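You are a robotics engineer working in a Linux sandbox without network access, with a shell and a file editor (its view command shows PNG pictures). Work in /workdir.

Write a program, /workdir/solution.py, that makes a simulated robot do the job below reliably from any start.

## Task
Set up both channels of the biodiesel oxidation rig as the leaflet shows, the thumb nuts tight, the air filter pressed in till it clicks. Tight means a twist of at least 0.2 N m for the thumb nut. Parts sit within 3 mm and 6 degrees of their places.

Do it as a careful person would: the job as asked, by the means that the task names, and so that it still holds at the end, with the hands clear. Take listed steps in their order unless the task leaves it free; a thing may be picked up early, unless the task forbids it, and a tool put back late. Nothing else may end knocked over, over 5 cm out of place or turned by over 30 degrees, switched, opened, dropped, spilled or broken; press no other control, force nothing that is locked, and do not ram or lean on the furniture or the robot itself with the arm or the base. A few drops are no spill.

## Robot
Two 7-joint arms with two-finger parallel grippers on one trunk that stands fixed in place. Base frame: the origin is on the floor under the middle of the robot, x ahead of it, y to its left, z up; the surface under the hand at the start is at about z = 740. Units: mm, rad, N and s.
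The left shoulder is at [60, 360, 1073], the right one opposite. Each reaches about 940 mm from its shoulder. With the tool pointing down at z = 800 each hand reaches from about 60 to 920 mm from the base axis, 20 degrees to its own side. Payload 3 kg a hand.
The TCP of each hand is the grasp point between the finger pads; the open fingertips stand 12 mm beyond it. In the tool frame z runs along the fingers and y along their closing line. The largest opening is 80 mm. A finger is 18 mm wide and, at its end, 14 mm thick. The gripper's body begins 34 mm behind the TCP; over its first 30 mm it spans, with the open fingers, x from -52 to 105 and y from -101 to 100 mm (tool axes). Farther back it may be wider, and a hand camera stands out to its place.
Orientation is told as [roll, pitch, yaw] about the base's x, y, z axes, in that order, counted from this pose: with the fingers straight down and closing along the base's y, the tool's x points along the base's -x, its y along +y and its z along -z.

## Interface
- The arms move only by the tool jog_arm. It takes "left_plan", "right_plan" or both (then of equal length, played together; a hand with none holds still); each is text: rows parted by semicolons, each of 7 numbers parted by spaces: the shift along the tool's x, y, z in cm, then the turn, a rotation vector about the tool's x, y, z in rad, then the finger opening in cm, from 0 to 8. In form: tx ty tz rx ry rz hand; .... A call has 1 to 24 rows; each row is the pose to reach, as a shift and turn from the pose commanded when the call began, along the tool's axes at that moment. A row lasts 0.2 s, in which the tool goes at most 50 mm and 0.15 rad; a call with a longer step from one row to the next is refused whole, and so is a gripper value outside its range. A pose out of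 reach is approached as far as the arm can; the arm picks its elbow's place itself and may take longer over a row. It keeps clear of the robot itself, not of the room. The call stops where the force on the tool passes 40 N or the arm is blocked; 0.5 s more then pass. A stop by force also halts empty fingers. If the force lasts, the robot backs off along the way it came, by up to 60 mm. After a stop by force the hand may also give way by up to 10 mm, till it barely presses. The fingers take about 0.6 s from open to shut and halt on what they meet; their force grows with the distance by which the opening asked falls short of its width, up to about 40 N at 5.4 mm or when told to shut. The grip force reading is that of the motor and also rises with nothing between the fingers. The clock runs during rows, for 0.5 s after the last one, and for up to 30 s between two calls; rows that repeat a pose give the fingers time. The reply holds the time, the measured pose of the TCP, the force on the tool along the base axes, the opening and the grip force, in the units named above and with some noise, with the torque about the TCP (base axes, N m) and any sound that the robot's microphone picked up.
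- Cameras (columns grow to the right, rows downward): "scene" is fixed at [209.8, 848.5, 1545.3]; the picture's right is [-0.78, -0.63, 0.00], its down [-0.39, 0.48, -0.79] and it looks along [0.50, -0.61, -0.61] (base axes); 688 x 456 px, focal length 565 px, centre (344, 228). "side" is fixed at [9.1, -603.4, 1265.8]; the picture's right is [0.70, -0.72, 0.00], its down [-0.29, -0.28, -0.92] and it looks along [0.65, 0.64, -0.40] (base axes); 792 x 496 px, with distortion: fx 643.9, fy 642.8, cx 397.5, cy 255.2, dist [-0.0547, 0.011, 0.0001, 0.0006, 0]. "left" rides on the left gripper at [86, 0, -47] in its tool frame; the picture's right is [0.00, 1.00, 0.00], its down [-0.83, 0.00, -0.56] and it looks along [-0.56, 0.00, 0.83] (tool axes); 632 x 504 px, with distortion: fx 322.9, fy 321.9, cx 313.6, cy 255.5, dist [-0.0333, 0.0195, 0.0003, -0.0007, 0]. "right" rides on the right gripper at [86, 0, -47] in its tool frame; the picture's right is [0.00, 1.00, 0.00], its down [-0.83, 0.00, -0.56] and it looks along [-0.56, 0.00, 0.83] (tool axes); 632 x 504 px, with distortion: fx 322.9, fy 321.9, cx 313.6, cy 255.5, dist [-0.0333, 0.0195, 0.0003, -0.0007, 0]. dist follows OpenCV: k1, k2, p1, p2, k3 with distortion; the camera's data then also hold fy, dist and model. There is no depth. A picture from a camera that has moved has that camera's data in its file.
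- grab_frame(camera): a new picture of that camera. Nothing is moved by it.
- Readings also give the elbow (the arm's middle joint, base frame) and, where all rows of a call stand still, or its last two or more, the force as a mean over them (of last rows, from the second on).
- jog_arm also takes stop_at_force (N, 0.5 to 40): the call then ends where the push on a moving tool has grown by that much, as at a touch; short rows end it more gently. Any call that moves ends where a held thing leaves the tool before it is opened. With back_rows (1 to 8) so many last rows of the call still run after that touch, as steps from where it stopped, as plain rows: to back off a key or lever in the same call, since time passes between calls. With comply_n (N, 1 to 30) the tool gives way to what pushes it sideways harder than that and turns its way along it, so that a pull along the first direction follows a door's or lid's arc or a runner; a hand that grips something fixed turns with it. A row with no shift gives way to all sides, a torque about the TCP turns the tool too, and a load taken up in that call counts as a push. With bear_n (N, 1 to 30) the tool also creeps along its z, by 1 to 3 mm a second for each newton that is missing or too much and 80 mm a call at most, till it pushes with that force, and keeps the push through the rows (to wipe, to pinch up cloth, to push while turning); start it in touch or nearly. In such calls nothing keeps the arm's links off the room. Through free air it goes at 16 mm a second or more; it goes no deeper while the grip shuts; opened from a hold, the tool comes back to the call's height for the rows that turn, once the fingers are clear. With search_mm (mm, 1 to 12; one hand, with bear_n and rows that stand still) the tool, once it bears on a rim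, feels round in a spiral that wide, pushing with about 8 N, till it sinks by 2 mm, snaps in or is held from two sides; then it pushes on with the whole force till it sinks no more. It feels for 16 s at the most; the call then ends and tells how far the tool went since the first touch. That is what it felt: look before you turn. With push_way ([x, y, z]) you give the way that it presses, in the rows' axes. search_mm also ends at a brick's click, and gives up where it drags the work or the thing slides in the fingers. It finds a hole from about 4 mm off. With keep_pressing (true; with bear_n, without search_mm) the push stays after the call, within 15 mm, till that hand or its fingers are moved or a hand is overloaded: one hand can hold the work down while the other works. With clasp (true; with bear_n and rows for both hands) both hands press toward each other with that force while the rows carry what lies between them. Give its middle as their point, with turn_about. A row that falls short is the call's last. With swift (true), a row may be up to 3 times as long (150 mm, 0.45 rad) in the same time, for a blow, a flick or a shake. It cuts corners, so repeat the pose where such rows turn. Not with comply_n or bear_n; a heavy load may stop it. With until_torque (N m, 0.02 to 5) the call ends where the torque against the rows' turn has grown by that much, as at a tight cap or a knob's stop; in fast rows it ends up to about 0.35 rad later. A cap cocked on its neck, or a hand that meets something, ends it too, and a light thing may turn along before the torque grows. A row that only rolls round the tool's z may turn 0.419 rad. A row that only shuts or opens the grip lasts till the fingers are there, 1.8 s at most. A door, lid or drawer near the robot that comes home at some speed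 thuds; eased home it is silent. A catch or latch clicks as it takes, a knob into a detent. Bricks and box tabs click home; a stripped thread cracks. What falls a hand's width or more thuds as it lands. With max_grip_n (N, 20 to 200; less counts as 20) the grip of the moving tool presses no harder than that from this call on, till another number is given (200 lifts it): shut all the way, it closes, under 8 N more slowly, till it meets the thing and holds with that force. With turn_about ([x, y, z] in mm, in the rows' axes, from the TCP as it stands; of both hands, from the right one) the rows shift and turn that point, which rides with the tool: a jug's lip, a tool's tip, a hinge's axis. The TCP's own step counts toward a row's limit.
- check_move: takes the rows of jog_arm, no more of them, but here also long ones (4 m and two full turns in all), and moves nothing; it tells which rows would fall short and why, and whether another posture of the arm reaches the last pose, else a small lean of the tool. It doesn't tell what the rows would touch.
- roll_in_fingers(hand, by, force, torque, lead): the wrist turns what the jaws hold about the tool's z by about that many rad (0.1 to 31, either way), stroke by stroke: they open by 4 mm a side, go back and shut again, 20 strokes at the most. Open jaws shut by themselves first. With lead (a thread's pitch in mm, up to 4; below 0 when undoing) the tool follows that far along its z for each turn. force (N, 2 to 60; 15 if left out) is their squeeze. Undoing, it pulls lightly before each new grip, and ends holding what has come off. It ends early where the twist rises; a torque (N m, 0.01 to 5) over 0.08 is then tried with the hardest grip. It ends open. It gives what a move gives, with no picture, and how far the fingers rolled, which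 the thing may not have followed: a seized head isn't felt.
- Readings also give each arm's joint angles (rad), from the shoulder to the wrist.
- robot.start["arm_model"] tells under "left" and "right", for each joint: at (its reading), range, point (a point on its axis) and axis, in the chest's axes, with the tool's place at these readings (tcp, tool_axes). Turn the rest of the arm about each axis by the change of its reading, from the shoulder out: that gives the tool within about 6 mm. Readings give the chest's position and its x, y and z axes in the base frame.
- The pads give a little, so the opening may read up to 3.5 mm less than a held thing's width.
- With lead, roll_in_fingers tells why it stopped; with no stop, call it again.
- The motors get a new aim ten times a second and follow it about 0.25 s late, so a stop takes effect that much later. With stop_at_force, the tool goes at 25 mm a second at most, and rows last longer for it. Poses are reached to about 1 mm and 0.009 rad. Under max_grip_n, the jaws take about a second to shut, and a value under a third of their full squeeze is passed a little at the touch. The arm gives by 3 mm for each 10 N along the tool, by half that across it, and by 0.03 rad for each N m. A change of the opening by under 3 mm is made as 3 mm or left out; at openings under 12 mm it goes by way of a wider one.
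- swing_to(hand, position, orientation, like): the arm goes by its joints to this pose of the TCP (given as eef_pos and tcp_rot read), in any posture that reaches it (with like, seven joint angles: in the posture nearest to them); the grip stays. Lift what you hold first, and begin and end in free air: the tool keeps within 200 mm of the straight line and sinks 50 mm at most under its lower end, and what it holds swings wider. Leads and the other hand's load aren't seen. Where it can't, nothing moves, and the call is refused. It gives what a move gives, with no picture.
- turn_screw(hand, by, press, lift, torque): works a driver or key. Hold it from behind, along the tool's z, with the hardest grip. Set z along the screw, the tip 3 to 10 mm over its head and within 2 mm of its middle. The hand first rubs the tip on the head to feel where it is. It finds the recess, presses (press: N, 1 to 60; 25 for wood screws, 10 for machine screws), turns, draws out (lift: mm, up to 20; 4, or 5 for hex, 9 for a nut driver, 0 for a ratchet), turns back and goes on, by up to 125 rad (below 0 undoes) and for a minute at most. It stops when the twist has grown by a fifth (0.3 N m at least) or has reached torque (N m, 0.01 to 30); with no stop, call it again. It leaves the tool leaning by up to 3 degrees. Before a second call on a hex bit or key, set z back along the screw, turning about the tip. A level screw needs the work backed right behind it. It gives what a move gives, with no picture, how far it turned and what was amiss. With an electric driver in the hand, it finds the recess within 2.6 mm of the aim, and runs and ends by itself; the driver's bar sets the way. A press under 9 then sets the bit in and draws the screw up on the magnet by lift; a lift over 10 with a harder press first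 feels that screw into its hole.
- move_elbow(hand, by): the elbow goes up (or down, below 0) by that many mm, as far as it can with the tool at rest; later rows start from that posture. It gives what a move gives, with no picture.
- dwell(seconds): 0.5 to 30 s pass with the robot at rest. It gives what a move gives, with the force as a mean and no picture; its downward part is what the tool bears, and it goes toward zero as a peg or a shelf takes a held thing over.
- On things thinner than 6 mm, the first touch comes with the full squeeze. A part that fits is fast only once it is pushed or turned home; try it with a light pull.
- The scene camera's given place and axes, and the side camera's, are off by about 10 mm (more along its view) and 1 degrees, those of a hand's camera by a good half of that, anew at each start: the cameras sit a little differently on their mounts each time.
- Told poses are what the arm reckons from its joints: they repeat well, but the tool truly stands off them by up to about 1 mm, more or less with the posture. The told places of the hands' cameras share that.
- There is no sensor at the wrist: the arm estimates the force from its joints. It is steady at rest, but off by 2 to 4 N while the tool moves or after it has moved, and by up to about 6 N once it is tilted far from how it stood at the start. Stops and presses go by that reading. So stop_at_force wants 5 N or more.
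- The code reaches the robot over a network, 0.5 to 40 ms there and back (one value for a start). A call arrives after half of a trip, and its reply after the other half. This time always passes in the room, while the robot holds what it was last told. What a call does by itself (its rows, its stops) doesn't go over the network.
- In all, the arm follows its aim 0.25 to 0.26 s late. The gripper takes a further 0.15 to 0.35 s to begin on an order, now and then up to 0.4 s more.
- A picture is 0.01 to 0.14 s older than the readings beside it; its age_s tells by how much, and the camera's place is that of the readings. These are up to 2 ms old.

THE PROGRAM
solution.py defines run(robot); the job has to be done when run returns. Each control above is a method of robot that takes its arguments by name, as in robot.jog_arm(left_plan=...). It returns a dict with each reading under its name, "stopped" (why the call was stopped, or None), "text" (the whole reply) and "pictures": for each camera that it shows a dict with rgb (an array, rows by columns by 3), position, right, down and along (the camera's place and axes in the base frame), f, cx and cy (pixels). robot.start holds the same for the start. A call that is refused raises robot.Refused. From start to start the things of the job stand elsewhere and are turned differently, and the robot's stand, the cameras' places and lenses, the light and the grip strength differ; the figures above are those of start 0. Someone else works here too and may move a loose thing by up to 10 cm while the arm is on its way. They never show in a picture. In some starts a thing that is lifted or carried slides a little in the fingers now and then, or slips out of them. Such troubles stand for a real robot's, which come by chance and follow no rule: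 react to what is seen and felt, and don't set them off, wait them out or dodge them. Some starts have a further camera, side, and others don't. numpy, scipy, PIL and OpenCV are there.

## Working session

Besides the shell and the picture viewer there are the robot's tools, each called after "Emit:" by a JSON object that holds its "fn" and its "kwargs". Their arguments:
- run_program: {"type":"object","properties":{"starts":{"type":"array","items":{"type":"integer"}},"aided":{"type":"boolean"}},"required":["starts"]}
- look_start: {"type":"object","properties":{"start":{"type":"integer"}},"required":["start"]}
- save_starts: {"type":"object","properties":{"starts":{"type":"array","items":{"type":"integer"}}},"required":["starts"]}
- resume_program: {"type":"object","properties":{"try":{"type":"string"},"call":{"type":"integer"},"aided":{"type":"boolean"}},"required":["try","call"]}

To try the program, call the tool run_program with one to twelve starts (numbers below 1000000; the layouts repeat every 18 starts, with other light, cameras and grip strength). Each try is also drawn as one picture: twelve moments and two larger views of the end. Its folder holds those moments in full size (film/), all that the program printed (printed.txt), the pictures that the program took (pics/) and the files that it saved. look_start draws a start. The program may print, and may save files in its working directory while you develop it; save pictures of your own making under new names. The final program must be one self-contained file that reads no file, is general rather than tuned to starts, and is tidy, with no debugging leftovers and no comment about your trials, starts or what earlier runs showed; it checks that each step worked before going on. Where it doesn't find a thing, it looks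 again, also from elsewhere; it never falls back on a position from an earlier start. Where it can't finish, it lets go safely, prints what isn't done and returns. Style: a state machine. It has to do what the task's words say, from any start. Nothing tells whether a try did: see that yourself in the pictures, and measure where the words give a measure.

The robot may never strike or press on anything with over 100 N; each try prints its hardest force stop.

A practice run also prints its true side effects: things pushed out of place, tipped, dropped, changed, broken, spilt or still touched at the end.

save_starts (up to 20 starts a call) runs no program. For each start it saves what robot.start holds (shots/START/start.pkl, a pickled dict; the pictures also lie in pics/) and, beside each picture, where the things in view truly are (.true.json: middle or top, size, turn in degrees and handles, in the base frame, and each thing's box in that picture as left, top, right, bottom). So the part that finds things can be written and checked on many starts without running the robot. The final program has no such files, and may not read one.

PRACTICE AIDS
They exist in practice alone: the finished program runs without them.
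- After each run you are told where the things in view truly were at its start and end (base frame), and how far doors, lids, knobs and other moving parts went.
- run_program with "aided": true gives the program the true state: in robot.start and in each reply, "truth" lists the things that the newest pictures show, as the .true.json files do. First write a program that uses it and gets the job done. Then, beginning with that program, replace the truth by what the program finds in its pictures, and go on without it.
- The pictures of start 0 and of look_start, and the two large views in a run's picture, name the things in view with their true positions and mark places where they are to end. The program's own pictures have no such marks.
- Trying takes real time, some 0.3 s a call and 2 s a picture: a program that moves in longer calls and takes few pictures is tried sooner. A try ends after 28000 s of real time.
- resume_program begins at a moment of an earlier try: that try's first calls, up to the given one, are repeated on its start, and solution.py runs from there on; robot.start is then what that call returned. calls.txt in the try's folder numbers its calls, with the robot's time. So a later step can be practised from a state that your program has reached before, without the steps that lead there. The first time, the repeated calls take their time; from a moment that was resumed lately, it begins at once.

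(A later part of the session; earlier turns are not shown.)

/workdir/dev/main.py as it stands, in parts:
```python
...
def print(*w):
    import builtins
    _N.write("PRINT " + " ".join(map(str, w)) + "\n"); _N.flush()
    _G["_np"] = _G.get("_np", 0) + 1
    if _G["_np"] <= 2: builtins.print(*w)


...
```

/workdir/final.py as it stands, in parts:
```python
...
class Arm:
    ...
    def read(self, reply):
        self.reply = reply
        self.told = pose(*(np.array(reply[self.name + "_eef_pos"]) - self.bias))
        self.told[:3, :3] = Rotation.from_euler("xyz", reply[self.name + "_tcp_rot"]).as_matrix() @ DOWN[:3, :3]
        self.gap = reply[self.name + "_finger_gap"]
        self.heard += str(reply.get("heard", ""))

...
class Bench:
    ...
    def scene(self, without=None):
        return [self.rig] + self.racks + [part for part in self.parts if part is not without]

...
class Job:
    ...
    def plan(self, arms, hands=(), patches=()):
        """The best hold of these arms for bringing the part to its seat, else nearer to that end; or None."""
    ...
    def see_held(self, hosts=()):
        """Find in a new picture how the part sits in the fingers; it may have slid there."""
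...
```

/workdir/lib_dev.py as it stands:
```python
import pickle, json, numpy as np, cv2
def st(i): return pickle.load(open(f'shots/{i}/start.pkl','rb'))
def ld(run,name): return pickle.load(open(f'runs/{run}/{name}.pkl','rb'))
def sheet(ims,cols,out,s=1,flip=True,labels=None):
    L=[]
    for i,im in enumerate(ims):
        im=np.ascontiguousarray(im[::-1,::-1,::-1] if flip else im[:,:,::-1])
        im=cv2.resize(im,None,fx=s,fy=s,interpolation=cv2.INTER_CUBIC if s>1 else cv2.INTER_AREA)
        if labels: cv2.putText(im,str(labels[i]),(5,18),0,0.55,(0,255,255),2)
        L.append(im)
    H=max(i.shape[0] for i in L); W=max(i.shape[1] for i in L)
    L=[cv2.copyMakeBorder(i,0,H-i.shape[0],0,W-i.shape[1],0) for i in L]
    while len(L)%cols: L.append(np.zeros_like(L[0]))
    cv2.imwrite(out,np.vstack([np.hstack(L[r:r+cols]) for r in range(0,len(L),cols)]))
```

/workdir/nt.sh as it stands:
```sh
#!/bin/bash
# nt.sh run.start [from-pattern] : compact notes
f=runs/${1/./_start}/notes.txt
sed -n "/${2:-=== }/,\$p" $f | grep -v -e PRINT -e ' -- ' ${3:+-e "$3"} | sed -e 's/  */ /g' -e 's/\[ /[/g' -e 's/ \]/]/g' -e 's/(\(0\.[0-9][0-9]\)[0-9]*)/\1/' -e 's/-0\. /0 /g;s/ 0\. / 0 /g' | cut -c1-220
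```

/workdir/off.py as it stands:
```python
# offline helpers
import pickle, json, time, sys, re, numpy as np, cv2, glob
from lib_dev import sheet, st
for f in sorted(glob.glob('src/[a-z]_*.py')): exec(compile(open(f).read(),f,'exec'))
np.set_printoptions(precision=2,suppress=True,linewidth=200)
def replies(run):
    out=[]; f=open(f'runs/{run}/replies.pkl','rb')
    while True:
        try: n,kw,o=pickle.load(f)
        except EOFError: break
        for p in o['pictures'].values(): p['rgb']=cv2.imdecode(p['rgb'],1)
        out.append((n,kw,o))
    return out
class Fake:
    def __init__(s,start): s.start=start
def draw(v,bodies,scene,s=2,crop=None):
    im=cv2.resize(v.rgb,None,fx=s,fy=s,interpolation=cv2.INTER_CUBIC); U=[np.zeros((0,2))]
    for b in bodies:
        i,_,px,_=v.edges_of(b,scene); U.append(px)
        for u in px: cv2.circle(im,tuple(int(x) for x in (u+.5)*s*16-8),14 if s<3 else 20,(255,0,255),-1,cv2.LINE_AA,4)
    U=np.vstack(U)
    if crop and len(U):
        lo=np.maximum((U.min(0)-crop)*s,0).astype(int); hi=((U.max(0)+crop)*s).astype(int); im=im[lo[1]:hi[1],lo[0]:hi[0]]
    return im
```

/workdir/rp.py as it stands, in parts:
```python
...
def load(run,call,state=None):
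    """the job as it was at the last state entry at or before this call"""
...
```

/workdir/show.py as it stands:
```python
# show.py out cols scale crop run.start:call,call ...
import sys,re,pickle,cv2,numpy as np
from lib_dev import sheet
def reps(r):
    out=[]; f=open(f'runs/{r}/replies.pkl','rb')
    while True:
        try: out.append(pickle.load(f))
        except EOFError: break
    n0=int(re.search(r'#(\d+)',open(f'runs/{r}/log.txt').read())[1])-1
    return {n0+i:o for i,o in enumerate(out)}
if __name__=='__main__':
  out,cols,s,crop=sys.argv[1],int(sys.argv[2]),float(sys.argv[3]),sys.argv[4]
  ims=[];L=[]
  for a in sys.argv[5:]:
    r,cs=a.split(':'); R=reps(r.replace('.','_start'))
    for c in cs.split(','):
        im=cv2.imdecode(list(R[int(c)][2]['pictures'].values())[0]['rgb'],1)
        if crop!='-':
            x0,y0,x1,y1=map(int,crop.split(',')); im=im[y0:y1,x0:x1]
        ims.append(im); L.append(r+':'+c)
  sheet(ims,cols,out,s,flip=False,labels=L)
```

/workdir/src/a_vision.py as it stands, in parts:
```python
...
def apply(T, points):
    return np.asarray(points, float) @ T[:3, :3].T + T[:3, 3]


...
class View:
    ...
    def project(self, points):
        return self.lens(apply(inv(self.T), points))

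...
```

View /workdir/v/a.png

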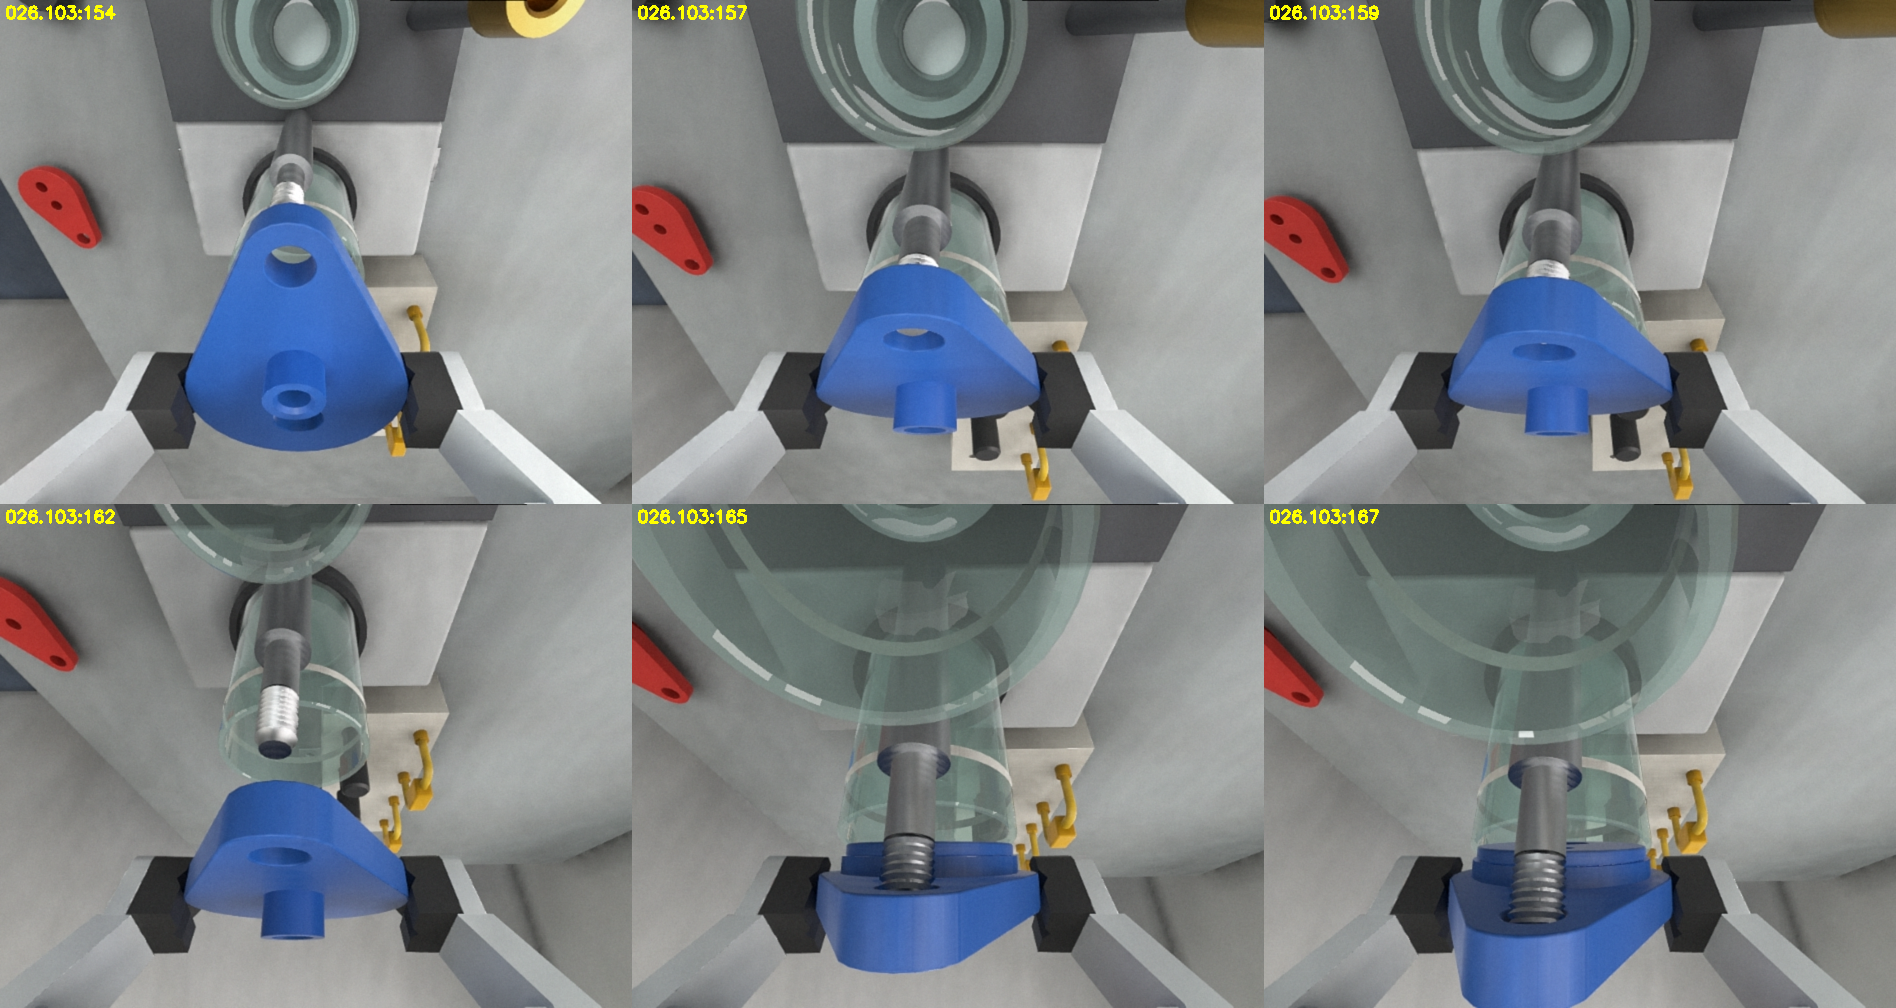

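```bash
cd /workdir && cat > cov.py <<'E'
import glob,re,sys
import numpy as np
pat=sys.argv[1] if len(sys.argv)>1 else 'runs/0[12]*_*/notes.txt'
def vec(s): return [np.array([float(x) for x in m.split()]) for m in re.findall(r'\[([-\d. e+]*)\]',s)]
for f in sorted(glob.glob(pat)):
    if f<'runs/011': continue
    cur=None; L=open(f).read().split('\n'); ih=None
    for i,l in enumerate(L):
        w=l.split()
        if l.startswith('==='): cur=re.findall(r"'(\w+)', (-?\d)",l); cur=cur[0] if cur else None
        if not cur or cur[0] not in('cover','head') or len(w)<3: continue
        if w[1]=='plan': plan=w; rel=None
        if w[1]=='in': ih=l
        if w[1]=='hover':
            rest=[x for x in L[i+1:i+8] if ' -- ' not in x and ' look ' not in x]
            low=rest[0]; nxt=rest[1] if len(rest)>1 else ''
            if 'lowered' not in low: continue
            sw=vec(nxt)[1][4] if 'SLID' in nxt else 0
            z=vec(low)[0][2]
            try: s=ih.split(); sh=(s[3],s[4]); v=vec(ih)[0]
            except Exception: continue
            print(f[5:-10].replace('_start','.').ljust(8),w[0].rjust(4),cur[0].ljust(5),cur[1].rjust(2),plan[3][0],'hov %5.2f %5.2f'%tuple(vec(l)[0][:2]),'z %5.1f'%z,'sw %4.0f'%sw,'share',*sh,'yaw %5.1f'%v[5],'BAD' if abs(sw)>150 or z>7.5 else '')
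E
python3 cov.py | sort -k3,3 -k4,4 -s | cut -c1-100
```

```text
011.13    167 cover  1 F hov -0.33 -0.13 z   4.0 sw    0 share 0.93 0.93 yaw   0.1 
011.14    166 cover  1 F hov -0.29  0.15 z   3.9 sw    0 share 0.89 0.89 yaw   0.9 
011.5     170 cover  1 F hov -0.25 -0.48 z   0.2 sw    0 share 0.86 0.87 yaw   0.1 
011.6     169 cover  1 F hov -0.07 -0.26 z   0.3 sw    0 share 0.85 0.86 yaw  -0.1 
012.1     207 cover  1 F hov -0.16 -0.62 z   4.2 sw    0 share 0.90 0.90 yaw  -0.2 
012.12    171 cover  1 F hov -0.28 -0.45 z   4.1 sw    0 share 0.91 0.91 yaw  -0.8 
012.16    181 cover  1 F hov -0.23  0.62 z   0.2 sw    0 share 0.87 0.87 yaw   0.9 
012.17    174 cover  1 F hov -0.03 -0.27 z   0.3 sw    0 share 0.94 0.94 yaw  -1.2 
012.7     172 cover  1 F hov  0.41  0.23 z   1.1 sw    0 share 0.86 0.86 yaw  -0.7 
015.1     169 cover  1 l hov -0.16  0.17 z   0.3 sw    0 share 0.92 0.92 yaw  -1.6 
015.10    182 cover  1 l hov  0.11 -0.26 z   3.9 sw   26 share 0.89 0.90 yaw  -0.4 
015.14    166 cover  1 l hov -0.15  0.16 z   2.5 sw    0 share 0.87 0.87 yaw   0.1 
015.15    170 cover  1 l hov -0.08 -0.23 z   4.3 sw    0 share 0.94 0.92 yaw  -2.0 
017.12    340 cover  1 l hov -0.54  0.51 z   4.0 sw    0 share 0.92 0.92 yaw  -0.0 
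017.8     370 cover  1 l hov -0.09  0.11 z   0.4 sw    0 share 0.39 0.74 yaw   5.1 
018.9     263 cover  1 l hov -0.10 -0.02 z   0.2 sw    0 share 0.71 0.73 yaw  -0.1 
019.2     256 cover  1 l hov -0.11 -0.30 z   0.7 sw    0 share 0.86 0.86 yaw  -0.4 
019.5     355 cover  1 l hov -0.45  0.50 z   0.5 sw    0 share 0.91 0.91 yaw  -1.4 
026.100   170 cover  1 l hov -0.53 -0.13 z  -0.0 sw    0 share 0.87 0.87 yaw  -1.1 
026.101   172 cover  1 l hov -0.80 -0.01 z  10.8 sw  386 share 0.65 0.72 yaw -10.9 BAD
026.101   181 cover  1 l hov  0.25  0.79 z   5.2 sw  115 share 0.63 0.81 yaw  -0.1 
026.102   181 cover  1 l hov  0.18  0.27 z   0.3 sw    0 share 0.85 0.85 yaw  -1.0 
026.104   171 cover  1 l hov -0.05  0.02 z   4.4 sw    0 share 0.81 0.82 yaw  -2.1 
026.105   168 cover  1 l hov -0.87 -0.54 z   4.2 sw    0 share 0.89 0.89 yaw  -0.1 
026.106   169 cover  1 l hov -0.02  0.61 z   0.0 sw    0 share 0.91 0.90 yaw  -1.4 
026.107   184 cover  1 l hov -0.20 -0.54 z   0.4 sw    0 share 0.79 0.81 yaw  -0.6 
011.13    153 cover -1 F hov  0.68 -0.18 z   0.0 sw    0 share 0.89 0.89 yaw  -1.1 
011.14    152 cover -1 F hov  0.24  0.11 z  -0.3 sw    0 share 0.89 0.95 yaw   1.0 
011.5     156 cover -1 F hov -0.64  0.09 z   0.3 sw    0 share 0.80 0.80 yaw  -0.6 
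011.6     155 cover -1 F hov -0.13 -0.16 z   0.4 sw    0 share 0.95 0.95 yaw   1.6 
012.1     191 cover -1 F hov  0.13 -0.01 z   3.6 sw   48 share 0.93 0.92 yaw  -1.3 
012.12    154 cover -1 F hov -0.11  0.09 z   3.2 sw    0 share 0.87 0.87 yaw  -0.6 
012.16    155 cover -1 F hov -0.32  0.17 z   3.3 sw   50 share 0.84 0.85 yaw   1.5 
012.17    157 cover -1 F hov -0.03  0.09 z   4.2 sw    0 share 0.97 0.97 yaw  -1.3 
012.7     155 cover -1 F hov -0.64 -0.16 z   3.8 sw    0 share 0.94 0.94 yaw  -0.7 
015.1     154 cover -1 r hov  0.23 -0.22 z   0.1 sw    0 share 0.98 0.98 yaw  -1.2 
015.10    164 cover -1 r hov -0.32 -0.24 z   0.2 sw    0 share 0.95 0.96 yaw  -0.1 
015.14    152 cover -1 r hov -0.22  0.10 z  -0.2 sw    0 share 0.91 0.92 yaw   2.0 
015.15    153 cover -1 r hov  0.22 -0.32 z   3.5 sw  -52 share 0.93 0.93 yaw   0.1 
017.12    326 cover -1 r hov  0.27  0.20 z  -0.1 sw    0 share 0.87 0.88 yaw  -0.5 
017.3     354 cover -1 l hov -0.32 -0.28 z   4.0 sw    0 share 0.38 0.77 yaw  -1.8 
017.8     353 cover -1 r hov -0.62  0.10 z   3.9 sw    0 share 0.92 0.93 yaw  -0.1 
018.9     214 cover -1 l hov -0.00 -0.31 z   0.3 sw    0 share 0.78 0.78 yaw   1.3 
019.2     241 cover -1 r hov -0.06  0.23 z   0.3 sw    0 share 0.87 0.87 yaw   0.2 
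019.5     327 cover -1 r hov -0.35  0.10 z   0.5 sw    0 share 0.80 0.82 yaw   0.7 
026.100   156 cover -1 r hov -0.60  0.22 z  -0.1 sw    0 share 0.91 0.91 yaw   0.2 
026.101   155 cover -1 r hov -0.31  0.56 z   3.8 sw  -42 share 0.88 0.88 yaw  -0.9 
026.102   167 cover -1 r hov -0.11 -0.16 z   0.4 sw    0 share 0.97 0.97 yaw  -0.6 
026.103   155 cover -1 r hov  0.04 -0.74 z   8.5 sw  350 share 0.83 0.84 yaw  -0.5 BAD
026.103   163 cover -1 r hov  0.27  0.35 z   9.9 sw  297 share 0.87 0.88 yaw  -4.3 BAD
026.104   154 cover -1 r hov  0.56  0.23 z   4.3 sw    0 share 0.95 0.94 yaw   0.6 
026.105   154 cover -1 r hov -0.82 -0.17 z  -0.4 sw    0 share 0.91 0.91 yaw   1.4 
026.106   155 cover -1 r hov -0.02 -0.22 z   0.2 sw    0 share 0.86 0.86 yaw  -1.4 
026.107   157 cover -1 r hov -0.70  0.09 z   4.3 sw    0 share 0.91 0.91 yaw   0.3 
011.13    183 head   1 F hov  0.53 -0.29 z   3.5 sw    0 share 0.96 0.96 yaw  -0.4 
011.14    183 head   1 F hov  0.11  0.59 z   3.8 sw    0 share 0.90 0.90 yaw  -0.8 
011.5     183 head   1 F hov  0.24 -0.45 z   4.2 sw    0 share 0.88 0.94 yaw   0.2 
011.6     193 head   1 F hov  0.22  0.27 z  -0.2 sw    0 share 0.78 0.82 yaw   0.1 
012.1     223 head   1 F hov  0.25  0.16 z   3.9 sw    0 share 0.92 0.93 yaw   0.4 
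012.12    198 head   1 F hov  0.98  0.08 z   4.0 sw    0 share 0.93 0.93 yaw   0.1 
012.16    205 head   1 F hov -0.50 -0.29 z   3.2 sw    0 share 0.89 0.90 yaw  -0.8 
012.17    198 head   1 F hov -0.41 -0.45 z   4.4 sw    0 share 0.75 0.75 yaw  -2.3 
012.7     185 head   1 F hov -0.01 -0.15 z   4.3 sw    0 share 0.75 0.75 yaw  -2.3 
015.1     182 head   1 l hov -0.25  0.24 z   4.3 sw    0 share 0.93 0.93 yaw  -1.4 
015.10    209 head   1 l hov  0.07  0.47 z   4.2 sw    0 share 0.92 0.90 yaw  -1.4 
015.10    241 head   1 l hov  0.61  0.16 z   6.7 sw    0 share 0.91 0.91 yaw  -0.8 
015.14    180 head   1 l hov  0.17 -0.09 z   3.7 sw    0 share 0.89 0.88 yaw  -0.9 
015.15    187 head   1 l hov -0.17  0.33 z   7.4 sw    0 share 0.73 0.76 yaw  -2.3 
017.12    367 head   1 l hov -0.06  0.56 z  -0.1 sw    0 share 0.94 0.94 yaw   0.2 
017.8     394 head   1 l hov  0.03  0.44 z   3.8 sw    0 share 0.82 0.85 yaw   0.5 
018.9     287 head   1 l hov -0.21  0.23 z   3.8 sw    0 share 0.70 0.73 yaw  -0.4 
019.2     305 head   1 l hov -0.43  0.10 z   4.0 sw    0 share 0.86 0.86 yaw   0.8 
019.5     390 head   1 l hov -0.27  0.31 z   0.2 sw    0 share 0.89 0.89 yaw  -0.0 
026.100   194 head   1 l hov  0.36 -0.43 z   4.3 sw    0 share 0.91 0.91 yaw  -0.6 
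026.101   198 head   1 l hov  0.39  0.11 z   4.4 sw    0 share 0.78 0.79 yaw  -2.0 
026.102   205 head   1 l hov  0.05  0.11 z   4.6 sw    0 share 0.83 0.84 yaw  -0.1 
026.104   188 head   1 l hov  0.73  0.02 z   7.0 sw    0 share 0.70 0.71 yaw  -2.5 
026.105   185 head   1 l hov -0.23 -0.32 z   4.0 sw    0 share 0.75 0.73 yaw   0.9 
026.106   193 head   1 l hov -0.44  0.06 z   3.9 sw    0 share 0.85 0.91 yaw   0.2 
026.107   208 head   1 l hov  0.33  0.28 z   4.1 sw    0 share 0.79 0.79 yaw  -0.1 
011.13    200 head  -1 F hov -0.11 -0.04 z   3.9 sw    0 share 0.92 0.82 yaw   0.1 
011.14    210 head  -1 F hov -0.25  0.08 z   4.2 sw    1 share 0.85 0.90 yaw  -1.9 
011.14    217 head  -1 F hov -0.06  0.46 z  -0.4 sw    0 share 0.92 0.92 yaw   1.1 
011.5     200 head  -1 F hov -0.18 -0.11 z   3.5 sw   -0 share 0.75 0.86 yaw  -4.1 
011.5     207 head  -1 F hov -0.01  0.25 z   3.7 sw   25 share 0.61 0.64 yaw  -2.9 
011.6     207 head  -1 F hov -0.01 -0.19 z   4.2 sw    0 share 0.79 0.79 yaw  -0.7 
011.6     214 head  -1 F hov  0.06 -0.23 z   3.3 sw    0 share 0.61 0.78 yaw   0.8 
012.1     250 head  -1 F hov -0.15 -0.14 z   4.2 sw    0 share 0.87 0.87 yaw  -0.3 
012.12    225 head  -1 F hov  0.28  0.31 z   3.2 sw    0 share 0.94 0.93 yaw  -1.5 
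012.16    221 head  -1 F hov -0.11  0.53 z   3.9 sw    0 share 0.90 0.89 yaw  -2.3 
012.17    215 head  -1 F hov -0.04  0.19 z   0.3 sw    0 share 0.90 0.91 yaw  -1.6 
012.7     212 head  -1 F hov  0.23  0.35 z   7.1 sw    1 share 0.75 0.80 yaw  -0.7 
015.1     209 head  -1 r hov -0.36  0.47 z   0.1 sw    0 share 0.87 0.90 yaw  -0.8 
015.10    268 head  -1 r hov -0.34 -0.10 z   4.0 sw    0 share 0.86 0.85 yaw  -0.8 
015.10    298 head  -1 r hov  0.49 -0.05 z  -0.0 sw    0 share 0.87 0.87 yaw  -0.7 
015.14    206 head  -1 r hov  0.53 -0.34 z   3.5 sw    0 share 0.89 0.90 yaw  -0.3 
015.15    217 head  -1 r hov  0.10  0.29 z   4.3 sw    0 share 0.87 0.85 yaw  -0.6 
017.12    391 head  -1 r hov  0.30  0.09 z   0.2 sw    0 share 0.83 0.86 yaw  -2.7 
017.8     421 head  -1 r hov -0.63 -0.52 z   4.5 sw  -56 share 0.45 0.71 yaw   1.7 
018.9     340 head  -1 l hov -0.48  0.18 z   6.5 sw    0 share 0.79 0.80 yaw   1.2 
019.2     361 head  -1 l hov  0.00  0.39 z   3.7 sw    0 share 0.75 0.75 yaw  -0.0 
019.5     442 head  -1 r hov  0.41  0.07 z   4.3 sw    0 share 0.86 0.88 yaw   0.5 
026.100   231 head  -1 r hov  0.50  0.14 z   4.0 sw    0 share 0.82 0.82 yaw  -0.2 
026.101   215 head  -1 r hov  0.22 -0.59 z  -0.0 sw    0 share 0.73 0.73 yaw   0.6 
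026.102   232 head  -1 r hov -0.22  0.16 z   3.3 sw    0 share 0.53 0.83 yaw   4.5 
026.104   215 head  -1 r hov -0.16  0.18 z   7.2 sw    0 share 0.81 0.76 yaw  -0.4 
026.105   212 head  -1 r hov  0.28 -0.80 z   2.2 sw    0 share 0.36 0.70 yaw   0.5 
026.106   210 head  -1 r hov -0.27  0.59 z   0.3 sw    0 share 0.93 0.91 yaw   0.7 
026.107   224 head  -1 r hov -0.42  0.11 z   4.3 sw    0 share 0.77 0.77 yaw  -1.1 
```

```bash
cd /workdir && cat > /tmp/h.py <<'E'
import glob,re,sys,collections
import numpy as np
np.set_printoptions(precision=2,suppress=True)
def vec(s): return [np.array([float(x) for x in m.split()]) for m in re.findall(r'\[([-\d. e+]*)\]',s)]
D=collections.defaultdict(list)
for f in sorted(glob.glob('runs/0[12]*_*/notes.txt')):
    if f<'runs/011': continue
    cur=None; L=[l for l in open(f).read().split('\n') if ' -- ' not in l]
    for i,l in enumerate(L):
        w=l.split()
        if l.startswith('==='): cur=re.findall(r"'(\w+)', (-?\d)",l); cur=cur[0] if cur else None
        if cur and len(w)>2 and w[1]=='hover' and 'lowered' in L[i+1]:
            D[cur[0]].append(np.r_[vec(l)[0][:2],vec(L[i+1])[0]])
for k,v in D.items():
    v=np.array(v); v=v[np.abs(v[:,:2]).max(1)<2]
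    print(k.ljust(10),len(v),'hover mean',v[:,:2].mean(0),'sd',v[:,:2].std(0),'low mean',v[:,2:4].mean(0),'sd',v[:,2:4].std(0),'diff sd',(v[:,2:4]-v[:,:2]).std(0),'corr %.2f %.2f'%(np.corrcoef(v[:,0],v[:,2])[0,1],np.corrcoef(v[:,1],v[:,3])[0,1]),'caught %d'%(v[:,4]>(11.5 if k=='filter' else 12 if k=='nut' else 5)).sum())
E
python3 /tmp/h.py; grep -n -A14 "^#155 " runs/026_start103/log.txt | cut -c1-260; grep -n -A14 "^#156 " runs/026_start103/log.txt | cut -c1-260
```

```text
filter     39 hover mean [-0.11  0.22] sd [0.4  0.36] low mean [-0.01  0.07] sd [0.32 0.28] diff sd [0.37 0.37] corr 0.50 0.36 caught 4
probe      32 hover mean [-0.08  0.  ] sd [0.45 0.43] low mean [0.21 0.16] sd [0.34 0.28] diff sd [0.37 0.41] corr 0.59 0.40 caught 0
sleeve     62 hover mean [ 0.06 -0.02] sd [0.35 0.4 ] low mean [ 0.26 -0.1 ] sd [0.28 0.37] diff sd [0.48 0.51] corr -0.17 0.12 caught 5
tube       60 hover mean [ 0.1  -0.01] sd [0.5 0.4] low mean [ 0.57 -0.23] sd [0.38 0.34] diff sd [0.5  0.42] corr 0.39 0.38 caught 0
cup        58 hover mean [-0.08  0.05] sd [0.37 0.37] low mean [0.49 0.05] sd [0.35 0.45] diff sd [0.47 0.54] corr 0.14 0.14 caught 0
cover      54 hover mean [-0.16 -0.01] sd [0.34 0.33] low mean [ 0.16 -0.03] sd [0.37 0.46] diff sd [0.49 0.57] corr 0.02 -0.05 caught 4
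head       55 hover mean [0.03 0.07] sd [0.34 0.32] low mean [ 0.22 -0.02] sd [0.3  0.35] diff sd [0.36 0.52] corr 0.39 -0.20 caught 6
nut        37 hover mean [-0.18  0.12] sd [0.45 0.37] low mean [-0.   -0.03] sd [0.42 0.46] diff sd [0.6  0.52] corr 0.05 0.23 caught 1
lance      38 hover mean [ 0.21 -0.05] sd [0.54 0.44] low mean [-0.19  0.01] sd [0.47 0.45] diff sd [0.68 0.68] corr 0.12 -0.15 caught 20
electrode  46 hover mean [-0.06  0.06] sd [0.51 0.33] low mean [0.34 0.14] sd [0.35 0.34] diff sd [0.62 0.4 ] corr -0.01 0.28 caught 6
bridge     47 hover mean [0.04 0.06] sd [0.4  0.32] low mean [ 0.04 -0.02] sd [0.32 0.31] diff sd [0.42 0.36] corr 0.34 0.35 caught 14
2662:#155 jog_arm {'right_plan': '2 rows .. -0.00766 -0.03676 0.82741 0.00131 0.00091 0.00120 0.00000'}
2663-time_s: 267.1
2664-left_eef_pos: [440.1, 468.2, 1053.3]
2665-left_tcp_rot: [0.0, 0.003, 0.0]
2666-left_force: [3.4, 1.9, 2.8]
2667-left_wrist_torque: [-0.13, 0.19, 0.0]
2668-left_finger_gap: 54.8
2669-left_grasp_force: 0.1
2670-left_joint angles: [-0.232, -0.445, -0.042, 2.573, -0.023, 1.018, -0.258]
2671-left_elbow: [-1.0, 349.0, 1394.1]
2672-right_eef_pos: [726.3, -67.8, 906.9]
2673-right_tcp_rot: [0.004, 0.002, -1.572]
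2674-right_force: [0.9, -0.8, 0.4]
2675-right_wrist_torque: [-0.05, 0.13, -0.18]
2676-right_finger_gap: 52.8
2685:#156 jog_arm {'right_plan': '16 rows .. 0.00332 -0.00562 3.60516 0.00084 0.00059 0.00082 0.00000', 'stop_at_force': 8}
2686-time_s: 269.9
2687-left_eef_pos: [440.1, 468.3, 1053.3]
2688-left_tcp_rot: [0.0, 0.003, 0.0]
2689-left_force: [2.9, 1.6, 3.2]
2690-left_wrist_torque: [-0.12, 0.11, 0.0]
2691-left_finger_gap: 54.8
2692-left_grasp_force: 0.1
2693-left_joint angles: [-0.232, -0.445, -0.042, 2.573, -0.023, 1.018, -0.258]
2694-left_elbow: [-1.0, 349.0, 1394.1]
2695-right_eef_pos: [725.9, -65.7, 884.2]
2696-right_tcp_rot: [-0.002, 0.007, -1.571]
2697-right_force: [-1.1, 0.7, 3.0]
2698-right_wrist_torque: [0.02, -0.02, 0.11]
2699-right_finger_gap: 53.2
```

```bash
cd /workdir && cat off.py | sed -n 17,60p; cat > /tmp/d.py <<'E'
exec(open('rp.py').read())
VERB=True
ims=[]
for run,c in (('026.103',154),('026.101',171),('026.102',166),('026.101',180)):
    job=load(run,c-1,'align'); views=[]
    look=job.look
    job.look=lambda *a: (views.append(look(*a)),views[-1])[1]
    job.see_held(); v=views[0]; p=job.part
    u=v.project(apply(p.T,(25,0,10))).astype(int)
    im=draw(v,[p,job.bench.rig],job.bench.scene(),3)
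    im=im[0] if isinstance(im,tuple) else im
    ims.append(im[100*3:470*3,160*3:460*3])
cv2.imwrite('v/a.png',np.hstack(ims)[:,:,::-1][::1,::1])
E
python3 /tmp/d.py
```

```text
    im=cv2.resize(v.rgb,None,fx=s,fy=s,interpolation=cv2.INTER_CUBIC); U=[np.zeros((0,2))]
    for b in bodies:
        i,_,px,_=v.edges_of(b,scene); U.append(px)
        for u in px: cv2.circle(im,tuple(int(x) for x in (u+.5)*s*16-8),14 if s<3 else 20,(255,0,255),-1,cv2.LINE_AA,4)
    U=np.vstack(U)
    if crop and len(U):
        lo=np.maximum((U.min(0)-crop)*s,0).astype(int); hi=((U.max(0)+crop)*s).astype(int); im=im[lo[1]:hi[1],lo[0]:hi[0]]
    return im
look [ 0.27  0.11 -0.21  0.1   0.17  0.15] [0.81 0.   0.42] [199.   0.  44.]
in hand 0.83 0.84 [-0.01 -0.07  0.07 -0.33 -0.5  -0.48] [-0.03 -0.07  0.09 -0.4  -0.79 -0.36] 
look [-0.33 -0.06 -0.11 -0.02 -0.26 -0.1 ] [0.76 0.64 0.  ] [306.  47.   0.]
in hand 0.65 0.72 [  0.1   -0.23  -0.     0.19  -9.18 -10.91] [ -0.08  -0.22   0.3   -0.06 -24.9  -11.3 ] 
look [ 0.21  0.12 -0.14 -0.52  0.08  0.38] [0.81 0.   0.63] [287.   0.  62.]
in hand 0.97 0.97 [-0.1  -0.01  0.12  0.05  3.08 -0.64] [-0.1  -0.01  0.13  0.05  3.67 -0.61] 
look [-0.65  0.28 -0.2  -0.44 -0.75  0.03] [0.45 0.86 0.  ] [181.  56.   0.]
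in hand 0.18 0.83 [-0.02  0.   -0.02 -0.06  0.6   0.31] [-2.05 -0.    0.68 -0.03 98.52 -0.42] SLID
```

View /workdir/v/a.png

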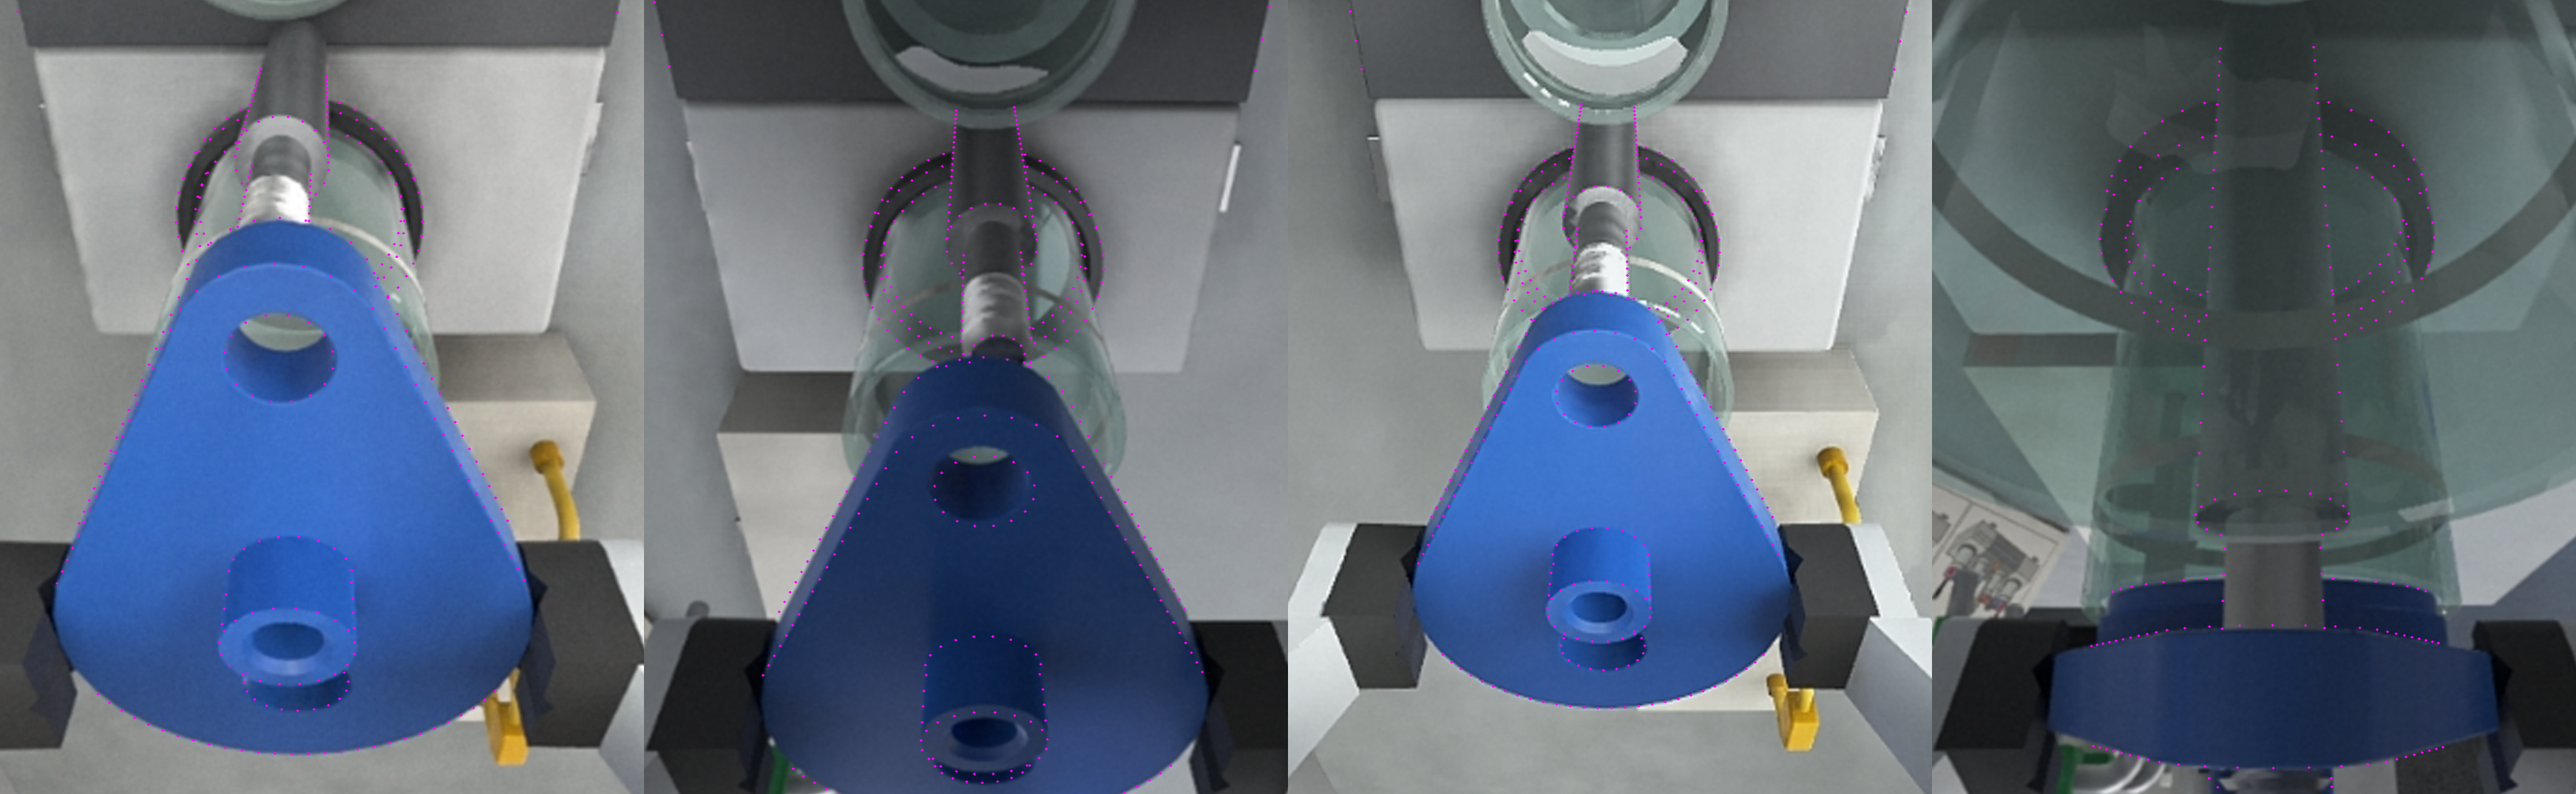

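```bash
cd /workdir && ./nt.sh 026.100 "nut', 1" " look " | sed '/lance/,$d' | cut -c1-150; echo; ./nt.sh 026.104 "nut', 1" " look " | sed '/lance/,$d' | cut -c1-150| head -14; echo; ./nt.sh 026.105 "head', -1" " look " | sed '/lance/,$d' | cut -c1-150 | grep -v rolled
```

```text
=== [('nut', 1)] call 270 t=648
 270 plan nut left seat 7.77 [598.14 127.78 755.75] -0.39 [723.94 126.97 896.75] -1.53 0.00
 274 refit 0.93 82.00 [0. 0 0.]
 274 located 0.93 [-0.06 -0.12 0 0. 0 0.]
 276 down True [0.15 0.46 -0.45 0 0 -0.01]
 277 gap 0.00 [-0.4 -0.1 -1.9]
 279 SETBACK 1 approach
 282 refit 0.00 83.00 [-6. -6. 0.]
 282 located 0.00 [-6.04 -5.99 0 0. 0 0.]
 282 SETBACK 2 search
 288 search ['nut'] [598.08 127.66 746.75] 3
 288 try nut 0.93 11.47 [574.7 189.86 747.] 0.00
 288 try nut 0.58 6.95 [574.8 189.92 750.35] 3.13
 288 try nut 0.58 6.94 [574.8 189.92 750.35] 3.13
 288 found nut [574.7 189.86 747.] 0.00
=== [('nut', 1)] call 288 t=676
 288 plan nut left seat 7.77 [574.7 189.86 756.] -0.31 [723.94 126.97 896.75] -1.53 0.00
 290 refit 0.96 83.00 [0. 0 0.]
 290 located 0.96 [-0.35 0.04 0 0. 0 0.]
 292 down True [0.26 0.1 -0.16 0 0. 0.]
 293 gap 25.10 [0.1 0 -1.1]
 294 gripped [1.] [59.] [0.06 0.48 0 0 0. 0.11] [-0.01 0.45 0.06]
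 296 in hand 0.87 0.87 [-0.04 0.02 0.01 -0.01 1.3 0.01] [-0.03 0.02 0.01 -0.02 2.61 0.02] 
 297 hover [-0.36 0.39 14.93]
 298 lowered True [-0.26 0.19 8.03] [-0.6 -0.2 0.1]
 299 rolled 16.00 False 4.84 [-0.05 -0.47 4.83] snap
 301 rolled 16.00 False 1.66 [-0.19 -0.62 2.74] snap
 303 rolled 8.64 True -0.06 [0.06 -0.94 1.13] snap
 307 check 0.85 83.00 [0.14 -0.26 -0.07 1.04 -0.16 -0.]

=== [('nut', 1)] call 241 t=586
 241 plan nut left seat 7.73 [551.11 46.5 755.78] -0.57 [726.14 126.49 896.78] -1.53 0.00
 244 refit 0.00 83.00 [-6. -4.5 0.]
 244 located 0.00 [-5.98 -4.51 0 0. 0 0.]
 244 SETBACK 1 search
 250 search ['nut'] [551.11 46.5 746.78] 3
 250 try nut 0.88 10.72 [552.67 -8.8 747.] 0.00
 250 try nut 0.57 6.57 [552.93 -9.09 750.17] 3.12
 250 try nut 0.57 6.57 [552.93 -9.09 750.17] 3.12
 250 found nut [552.67 -8.8 747.] 0.00
=== [('nut', 1)] call 250 t=601
 250 plan nut left seat 7.73 [552.67 -8.8 756.] -0.65 [726.14 126.49 896.78] -1.53 0.00
 252 refit 0.91 83.00 [0. 0 0.]
 252 located 0.91 [0.35 -0.04 0 0. 0 0.]

=== [('head', -1)] call 192 t=333
 192 plan head right aside 9.64 [576.28 -82.53 757.22] 0.07 [603.85 -192.08 757.22] -0.01 0.00
 195 refit 1.00 163.00 [0. 0 0.]
 195 located 1.00 [0.01 -0.38 0 0. 0 0.22]
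 197 down True [-0.33 -0.13 0.38 0 0 -0.]
 198 gap 61.70 [-0.7 -0.3 0.3]
 199 gripped [0.97] [151.] [0.14 -0.05 -0.01 0 0. 6.06] [0.48 12.32 0.18]
 203 SETBACK 1 choose
=== [('head', -1)] call 203 t=353
 203 plan head right seat 6.14 [603.81 -179.61 757.] 1.33 [724.25 8.17 883.22] 1.33 0.00
 205 refit 0.97 157.00 [1.5 0 0.]
 205 located 0.97 [-0.24 0.91 0 0. 0 -5.11]
 207 down True [-0.31 -0.38 0.44 0 -0.01 0.]
 208 gap 36.90 [-0.9 -0.2 -0.6]
 209 gripped [0.89] [137.] [0.84 -0.13 0 0. 0 -9.37] [0.22 -0.26 -0.37]
 211 in hand 0.36 0.70 [0.06 0.06 0.03 0.02 -1.12 0.45] [0.06 -0.03 0.72 -0.12 -55.03 -1.11] SLID
 212 hover [0.28 -0.8 23.21]
 213 lowered True [-0.05 0.71 2.21] [-2.1 2.1 0.9]
 216 check 0.53 151.00 [0.3 0.16 1.48 -1.28 1.17 14.31]
 216 SETBACK 2 search
 222 search ['head'] [724.58 -4.63 875.18] 3
 222 try head 0.82 12.35 [724.84 -4.38 876.34] 0.04
 222 found head [724.84 -4.38 876.34] 0.04
=== [('head', -1)] call 222 t=381
 222 plan head right seat 5.50 [724.3 8.47 885.34] 1.62 [724.25 8.17 883.22] 1.57 0.00
 224 refit 0.63 168.00 [0. 0 0.]
 224 located 0.63 [1.41 0.04 -0.05 -0.7 0.82 -27.92]
 226 down True [-0.16 0.03 -0.11 0 0 -0.]
 227 gap 37.20 [0. -0.3 -0.3]
 228 gripped [0.4] [141.] [0.18 0.01 0 -7.78 -2.46 15.03] [-0.04 0.08 0.27]
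 229 lowered True [0.53 -0.62 0.94] [-0.5 -2.4 0.9]
 232 check 0.92 167.00 [-0.18 0.33 -0.41 -0.83 -5.01 -13.84]
=== [('nut', -1)] call 232 t=425
 232 plan nut right seat 7.81 [595.67 29.73 756.22] 0.44 [724.18 -26.83 897.22] 1.57 0.00
 234 refit 1.00 82.00 [0. 0 0.]
 234 located 1.00 [-0.03 0.23 0 0. 0 0.]
 236 down True [0.28 0.3 0.52 0 0 -0.]
 237 gap 24.20 [-0.8 -0.2 0.6]
 238 gripped [0.93] [57.] [-0.02 -0.02 0 0. 0 -0.02] [-0.4 -0.23 0.68]
 240 in hand 0.96 0.96 [-0.02 0.01 -0.03 0.01 -0.18 -0.01] [0 0.01 -0.04 0.01 -0.17 -0.01] 
 241 hover [-0.53 0.65 15.07]
 242 lowered True [-0.31 0.34 7.37] [0. -1.5 0.6]
 251 check 1.00 82.00 [0.02 -0.03 -0.02 -0.59 -1.31 -0.]
=== [('nut', 1)] call 251 t=610
 251 plan nut left seat 7.75 [605.54 83.66 756.22] -0.17 [724.49 127.17 897.22] -1.53 0.00
 254 refit 0.02 82.00 [-6. -6. 0.]
 254 located 0.02 [-6.09 -5.98 0 0. 0 0.]
 254 SETBACK 1 search
 260 search ['nut'] [605.54 83.66 747.22] 3
 260 try nut 0.94 11.64 [551.23 55.43 747.] 0.00
 260 try nut 0.61 7.62 [551.25 55.37 750.68] 3.13
 260 try nut 0.61 7.53 [551.24 55.39 750.68] 3.13
 260 found nut [551.23 55.43 747.] 0.00
=== [('nut', 1)] call 260 t=625
 260 plan nut left seat 7.75 [551.23 55.43 756.] -0.57 [724.49 127.17 897.22] -1.53 0.00
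 262 refit 0.96 82.00 [0. 0 0.]
 262 located 0.96 [0.03 -0.12 0 0. 0 0.]
 264 down True [0.08 -0.03 0.37 0 0 -0.]
 265 gap 24.50 [0.9 -0.5 0.3]
 266 gripped [0.87] [59.] [0.35 0.13 0.01 0 0. 0.57] [-0.91 0.22 -0.1]
 268 in hand 0.86 0.86 [0 0.03 -0.03 0.02 -0.52 -0.03] [0. 0.03 -0.04 0.02 -0.83 -0.03] 
 269 hover [0.42 0.17 15.06]
 270 lowered True [0.22 -0.02 6.96] [-0.4 -0.2 1.]
 281 check 0.80 83.00 [-0.28 0 -0.11 0.62 -1.28 -0.]
```

```bash
cd /workdir && for s in 100 101 102 104 105 106 107; do echo "$s: $(./nt.sh 026.$s "lance', -1" " look " | awk '/^===/{printf "| %s ", substr($2,4,3)} /lowered/{gsub(/[][]/,""); printf "L%.0f ", $6} /searched/{gsub(/[][]/,""); printf "S%.0f ", $5} /SLID/{printf "(sw) "} / check /{gsub(/[][]/,""); printf "c%.1f ", $7}')"; done; grep -h rolled runs/026*/notes.txt | grep True | cut -c1-100; grep -h -e pressed runs/026*/notes.txt | cut -c1-100
```

```text
100: | lan L12 S1 L1 c-0.0 | lan L2 c0.1 | ele L0 c-0.2 | ele L-0 c0.0 | bri L0 c0.3 | bri L12 S1 L0 c-0.3 |  
101: | lan L12 S1 L1 c-0.4 | lan L13 S1 L1 c0.2 | ele | ele L1 c-0.0 | ele L0 c0.2 | bri L0 c0.1 | bri L-0 c0.2 |  
102: | lan L12 S1 L1 c-0.2 | lan L12 S1 L1 c-0.1 | ele L0 c0.2 | ele L56 S0 L0 c0.6 | bri L0 c-0.4 | bri L12 S1 L1 c-0.1 |  
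104: | lan L12 S1 L1 c0.2 | lan L12 S0 L0 c-0.2 | ele L0 c0.2 | ele (sw) L0 c0.0 | bri L0 c0.4 | bri L12 S0 L0 c0.1 |  
105: | lan L1 c0.1 | lan (sw) L1 c-0.7 | ele L-0 c-0.2 | ele L55 S-0 L-0 c0.0 | bri (sw) L13 S1 L1 c-0.3 | bri L0 c0.0 |  
106: | lan L12 S1 L1 c-0.1 | lan L12 S1 L1 c-0.1 | ele L0 c-0.0 | ele L1 c-0.1 | bri L1 c0.3 | bri L-0 c-0.1 |  
107: | lan L13 S1 L1 c-0.2 | lan L13 S1 L1 c0.4 | ele L1 c-0.0 | ele L56 S0 L0 c-0.1 | bri L13 S0 L0 c-0.3 | bri L1 c0.3 |  
 266 rolled 9.34 True -0.48 [-0.09 -0.75  0.04] 
 303 rolled 8.64 True -0.06 [ 0.06 -0.94  1.13] snap
 234 rolled 7.35 True -0.12 [-0.48 -0.52  0.11] 
 254 rolled 6.39 True 0.53 [-0.89 -0.28  0.67] snap
 253 rolled 10.38 True 1.70 [ 0.11 -0.44  0.53] 
 273 rolled 9.09 True -0.17 [ 0.01 -0.29  1.81] snap
 237 rolled 10.94 True -0.88 [-0.73  0.24  0.17] 
 265 rolled 9.27 True -0.33 [0.12 0.42 0.19] snap
 247 rolled 7.37 True -0.47 [ 0.87 -0.2  -1.53] 
 277 rolled 2.43 True -3.39 [-0.02 -0.95  0.46] snap
 229 rolled 7.70 True 0.12 [ 2.11 -0.05  0.82] 
 249 rolled 9.39 True -0.27 [-0.44 -1.07  1.24] snap
 246 rolled 10.49 True 2.24 [-1.47 -0.6   2.1 ] 
 266 rolled 7.02 True 0.20 [-0.58  0.22  0.46] snap
  46 pressed [ 1.08 -1.09  0.73] [-10.4   4.   27.4] snap
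  46 pressed [ 0.99 -0.51  1.58] [-7.4  4.9 28.4] snap
  46 pressed [ 1.12 -0.63  1.21] [-11.4   3.1  27.9] snap
  48 pressed [2.83 0.43 0.26] [-5.9  5.8 27.8] snap
  46 pressed [ 1.25 -0.3   1.12] [-7.3 -0.2 27.5] snap
  46 pressed [0.97 0.18 1.08] [-9.6  5.  27.7] snap
  46 pressed [ 1.55 -0.51  0.63] [-10.1   3.9  27.5] snap
  46 pressed [ 0.81 -0.84  0.57] [-8.2  4.2 27.1] snap
```

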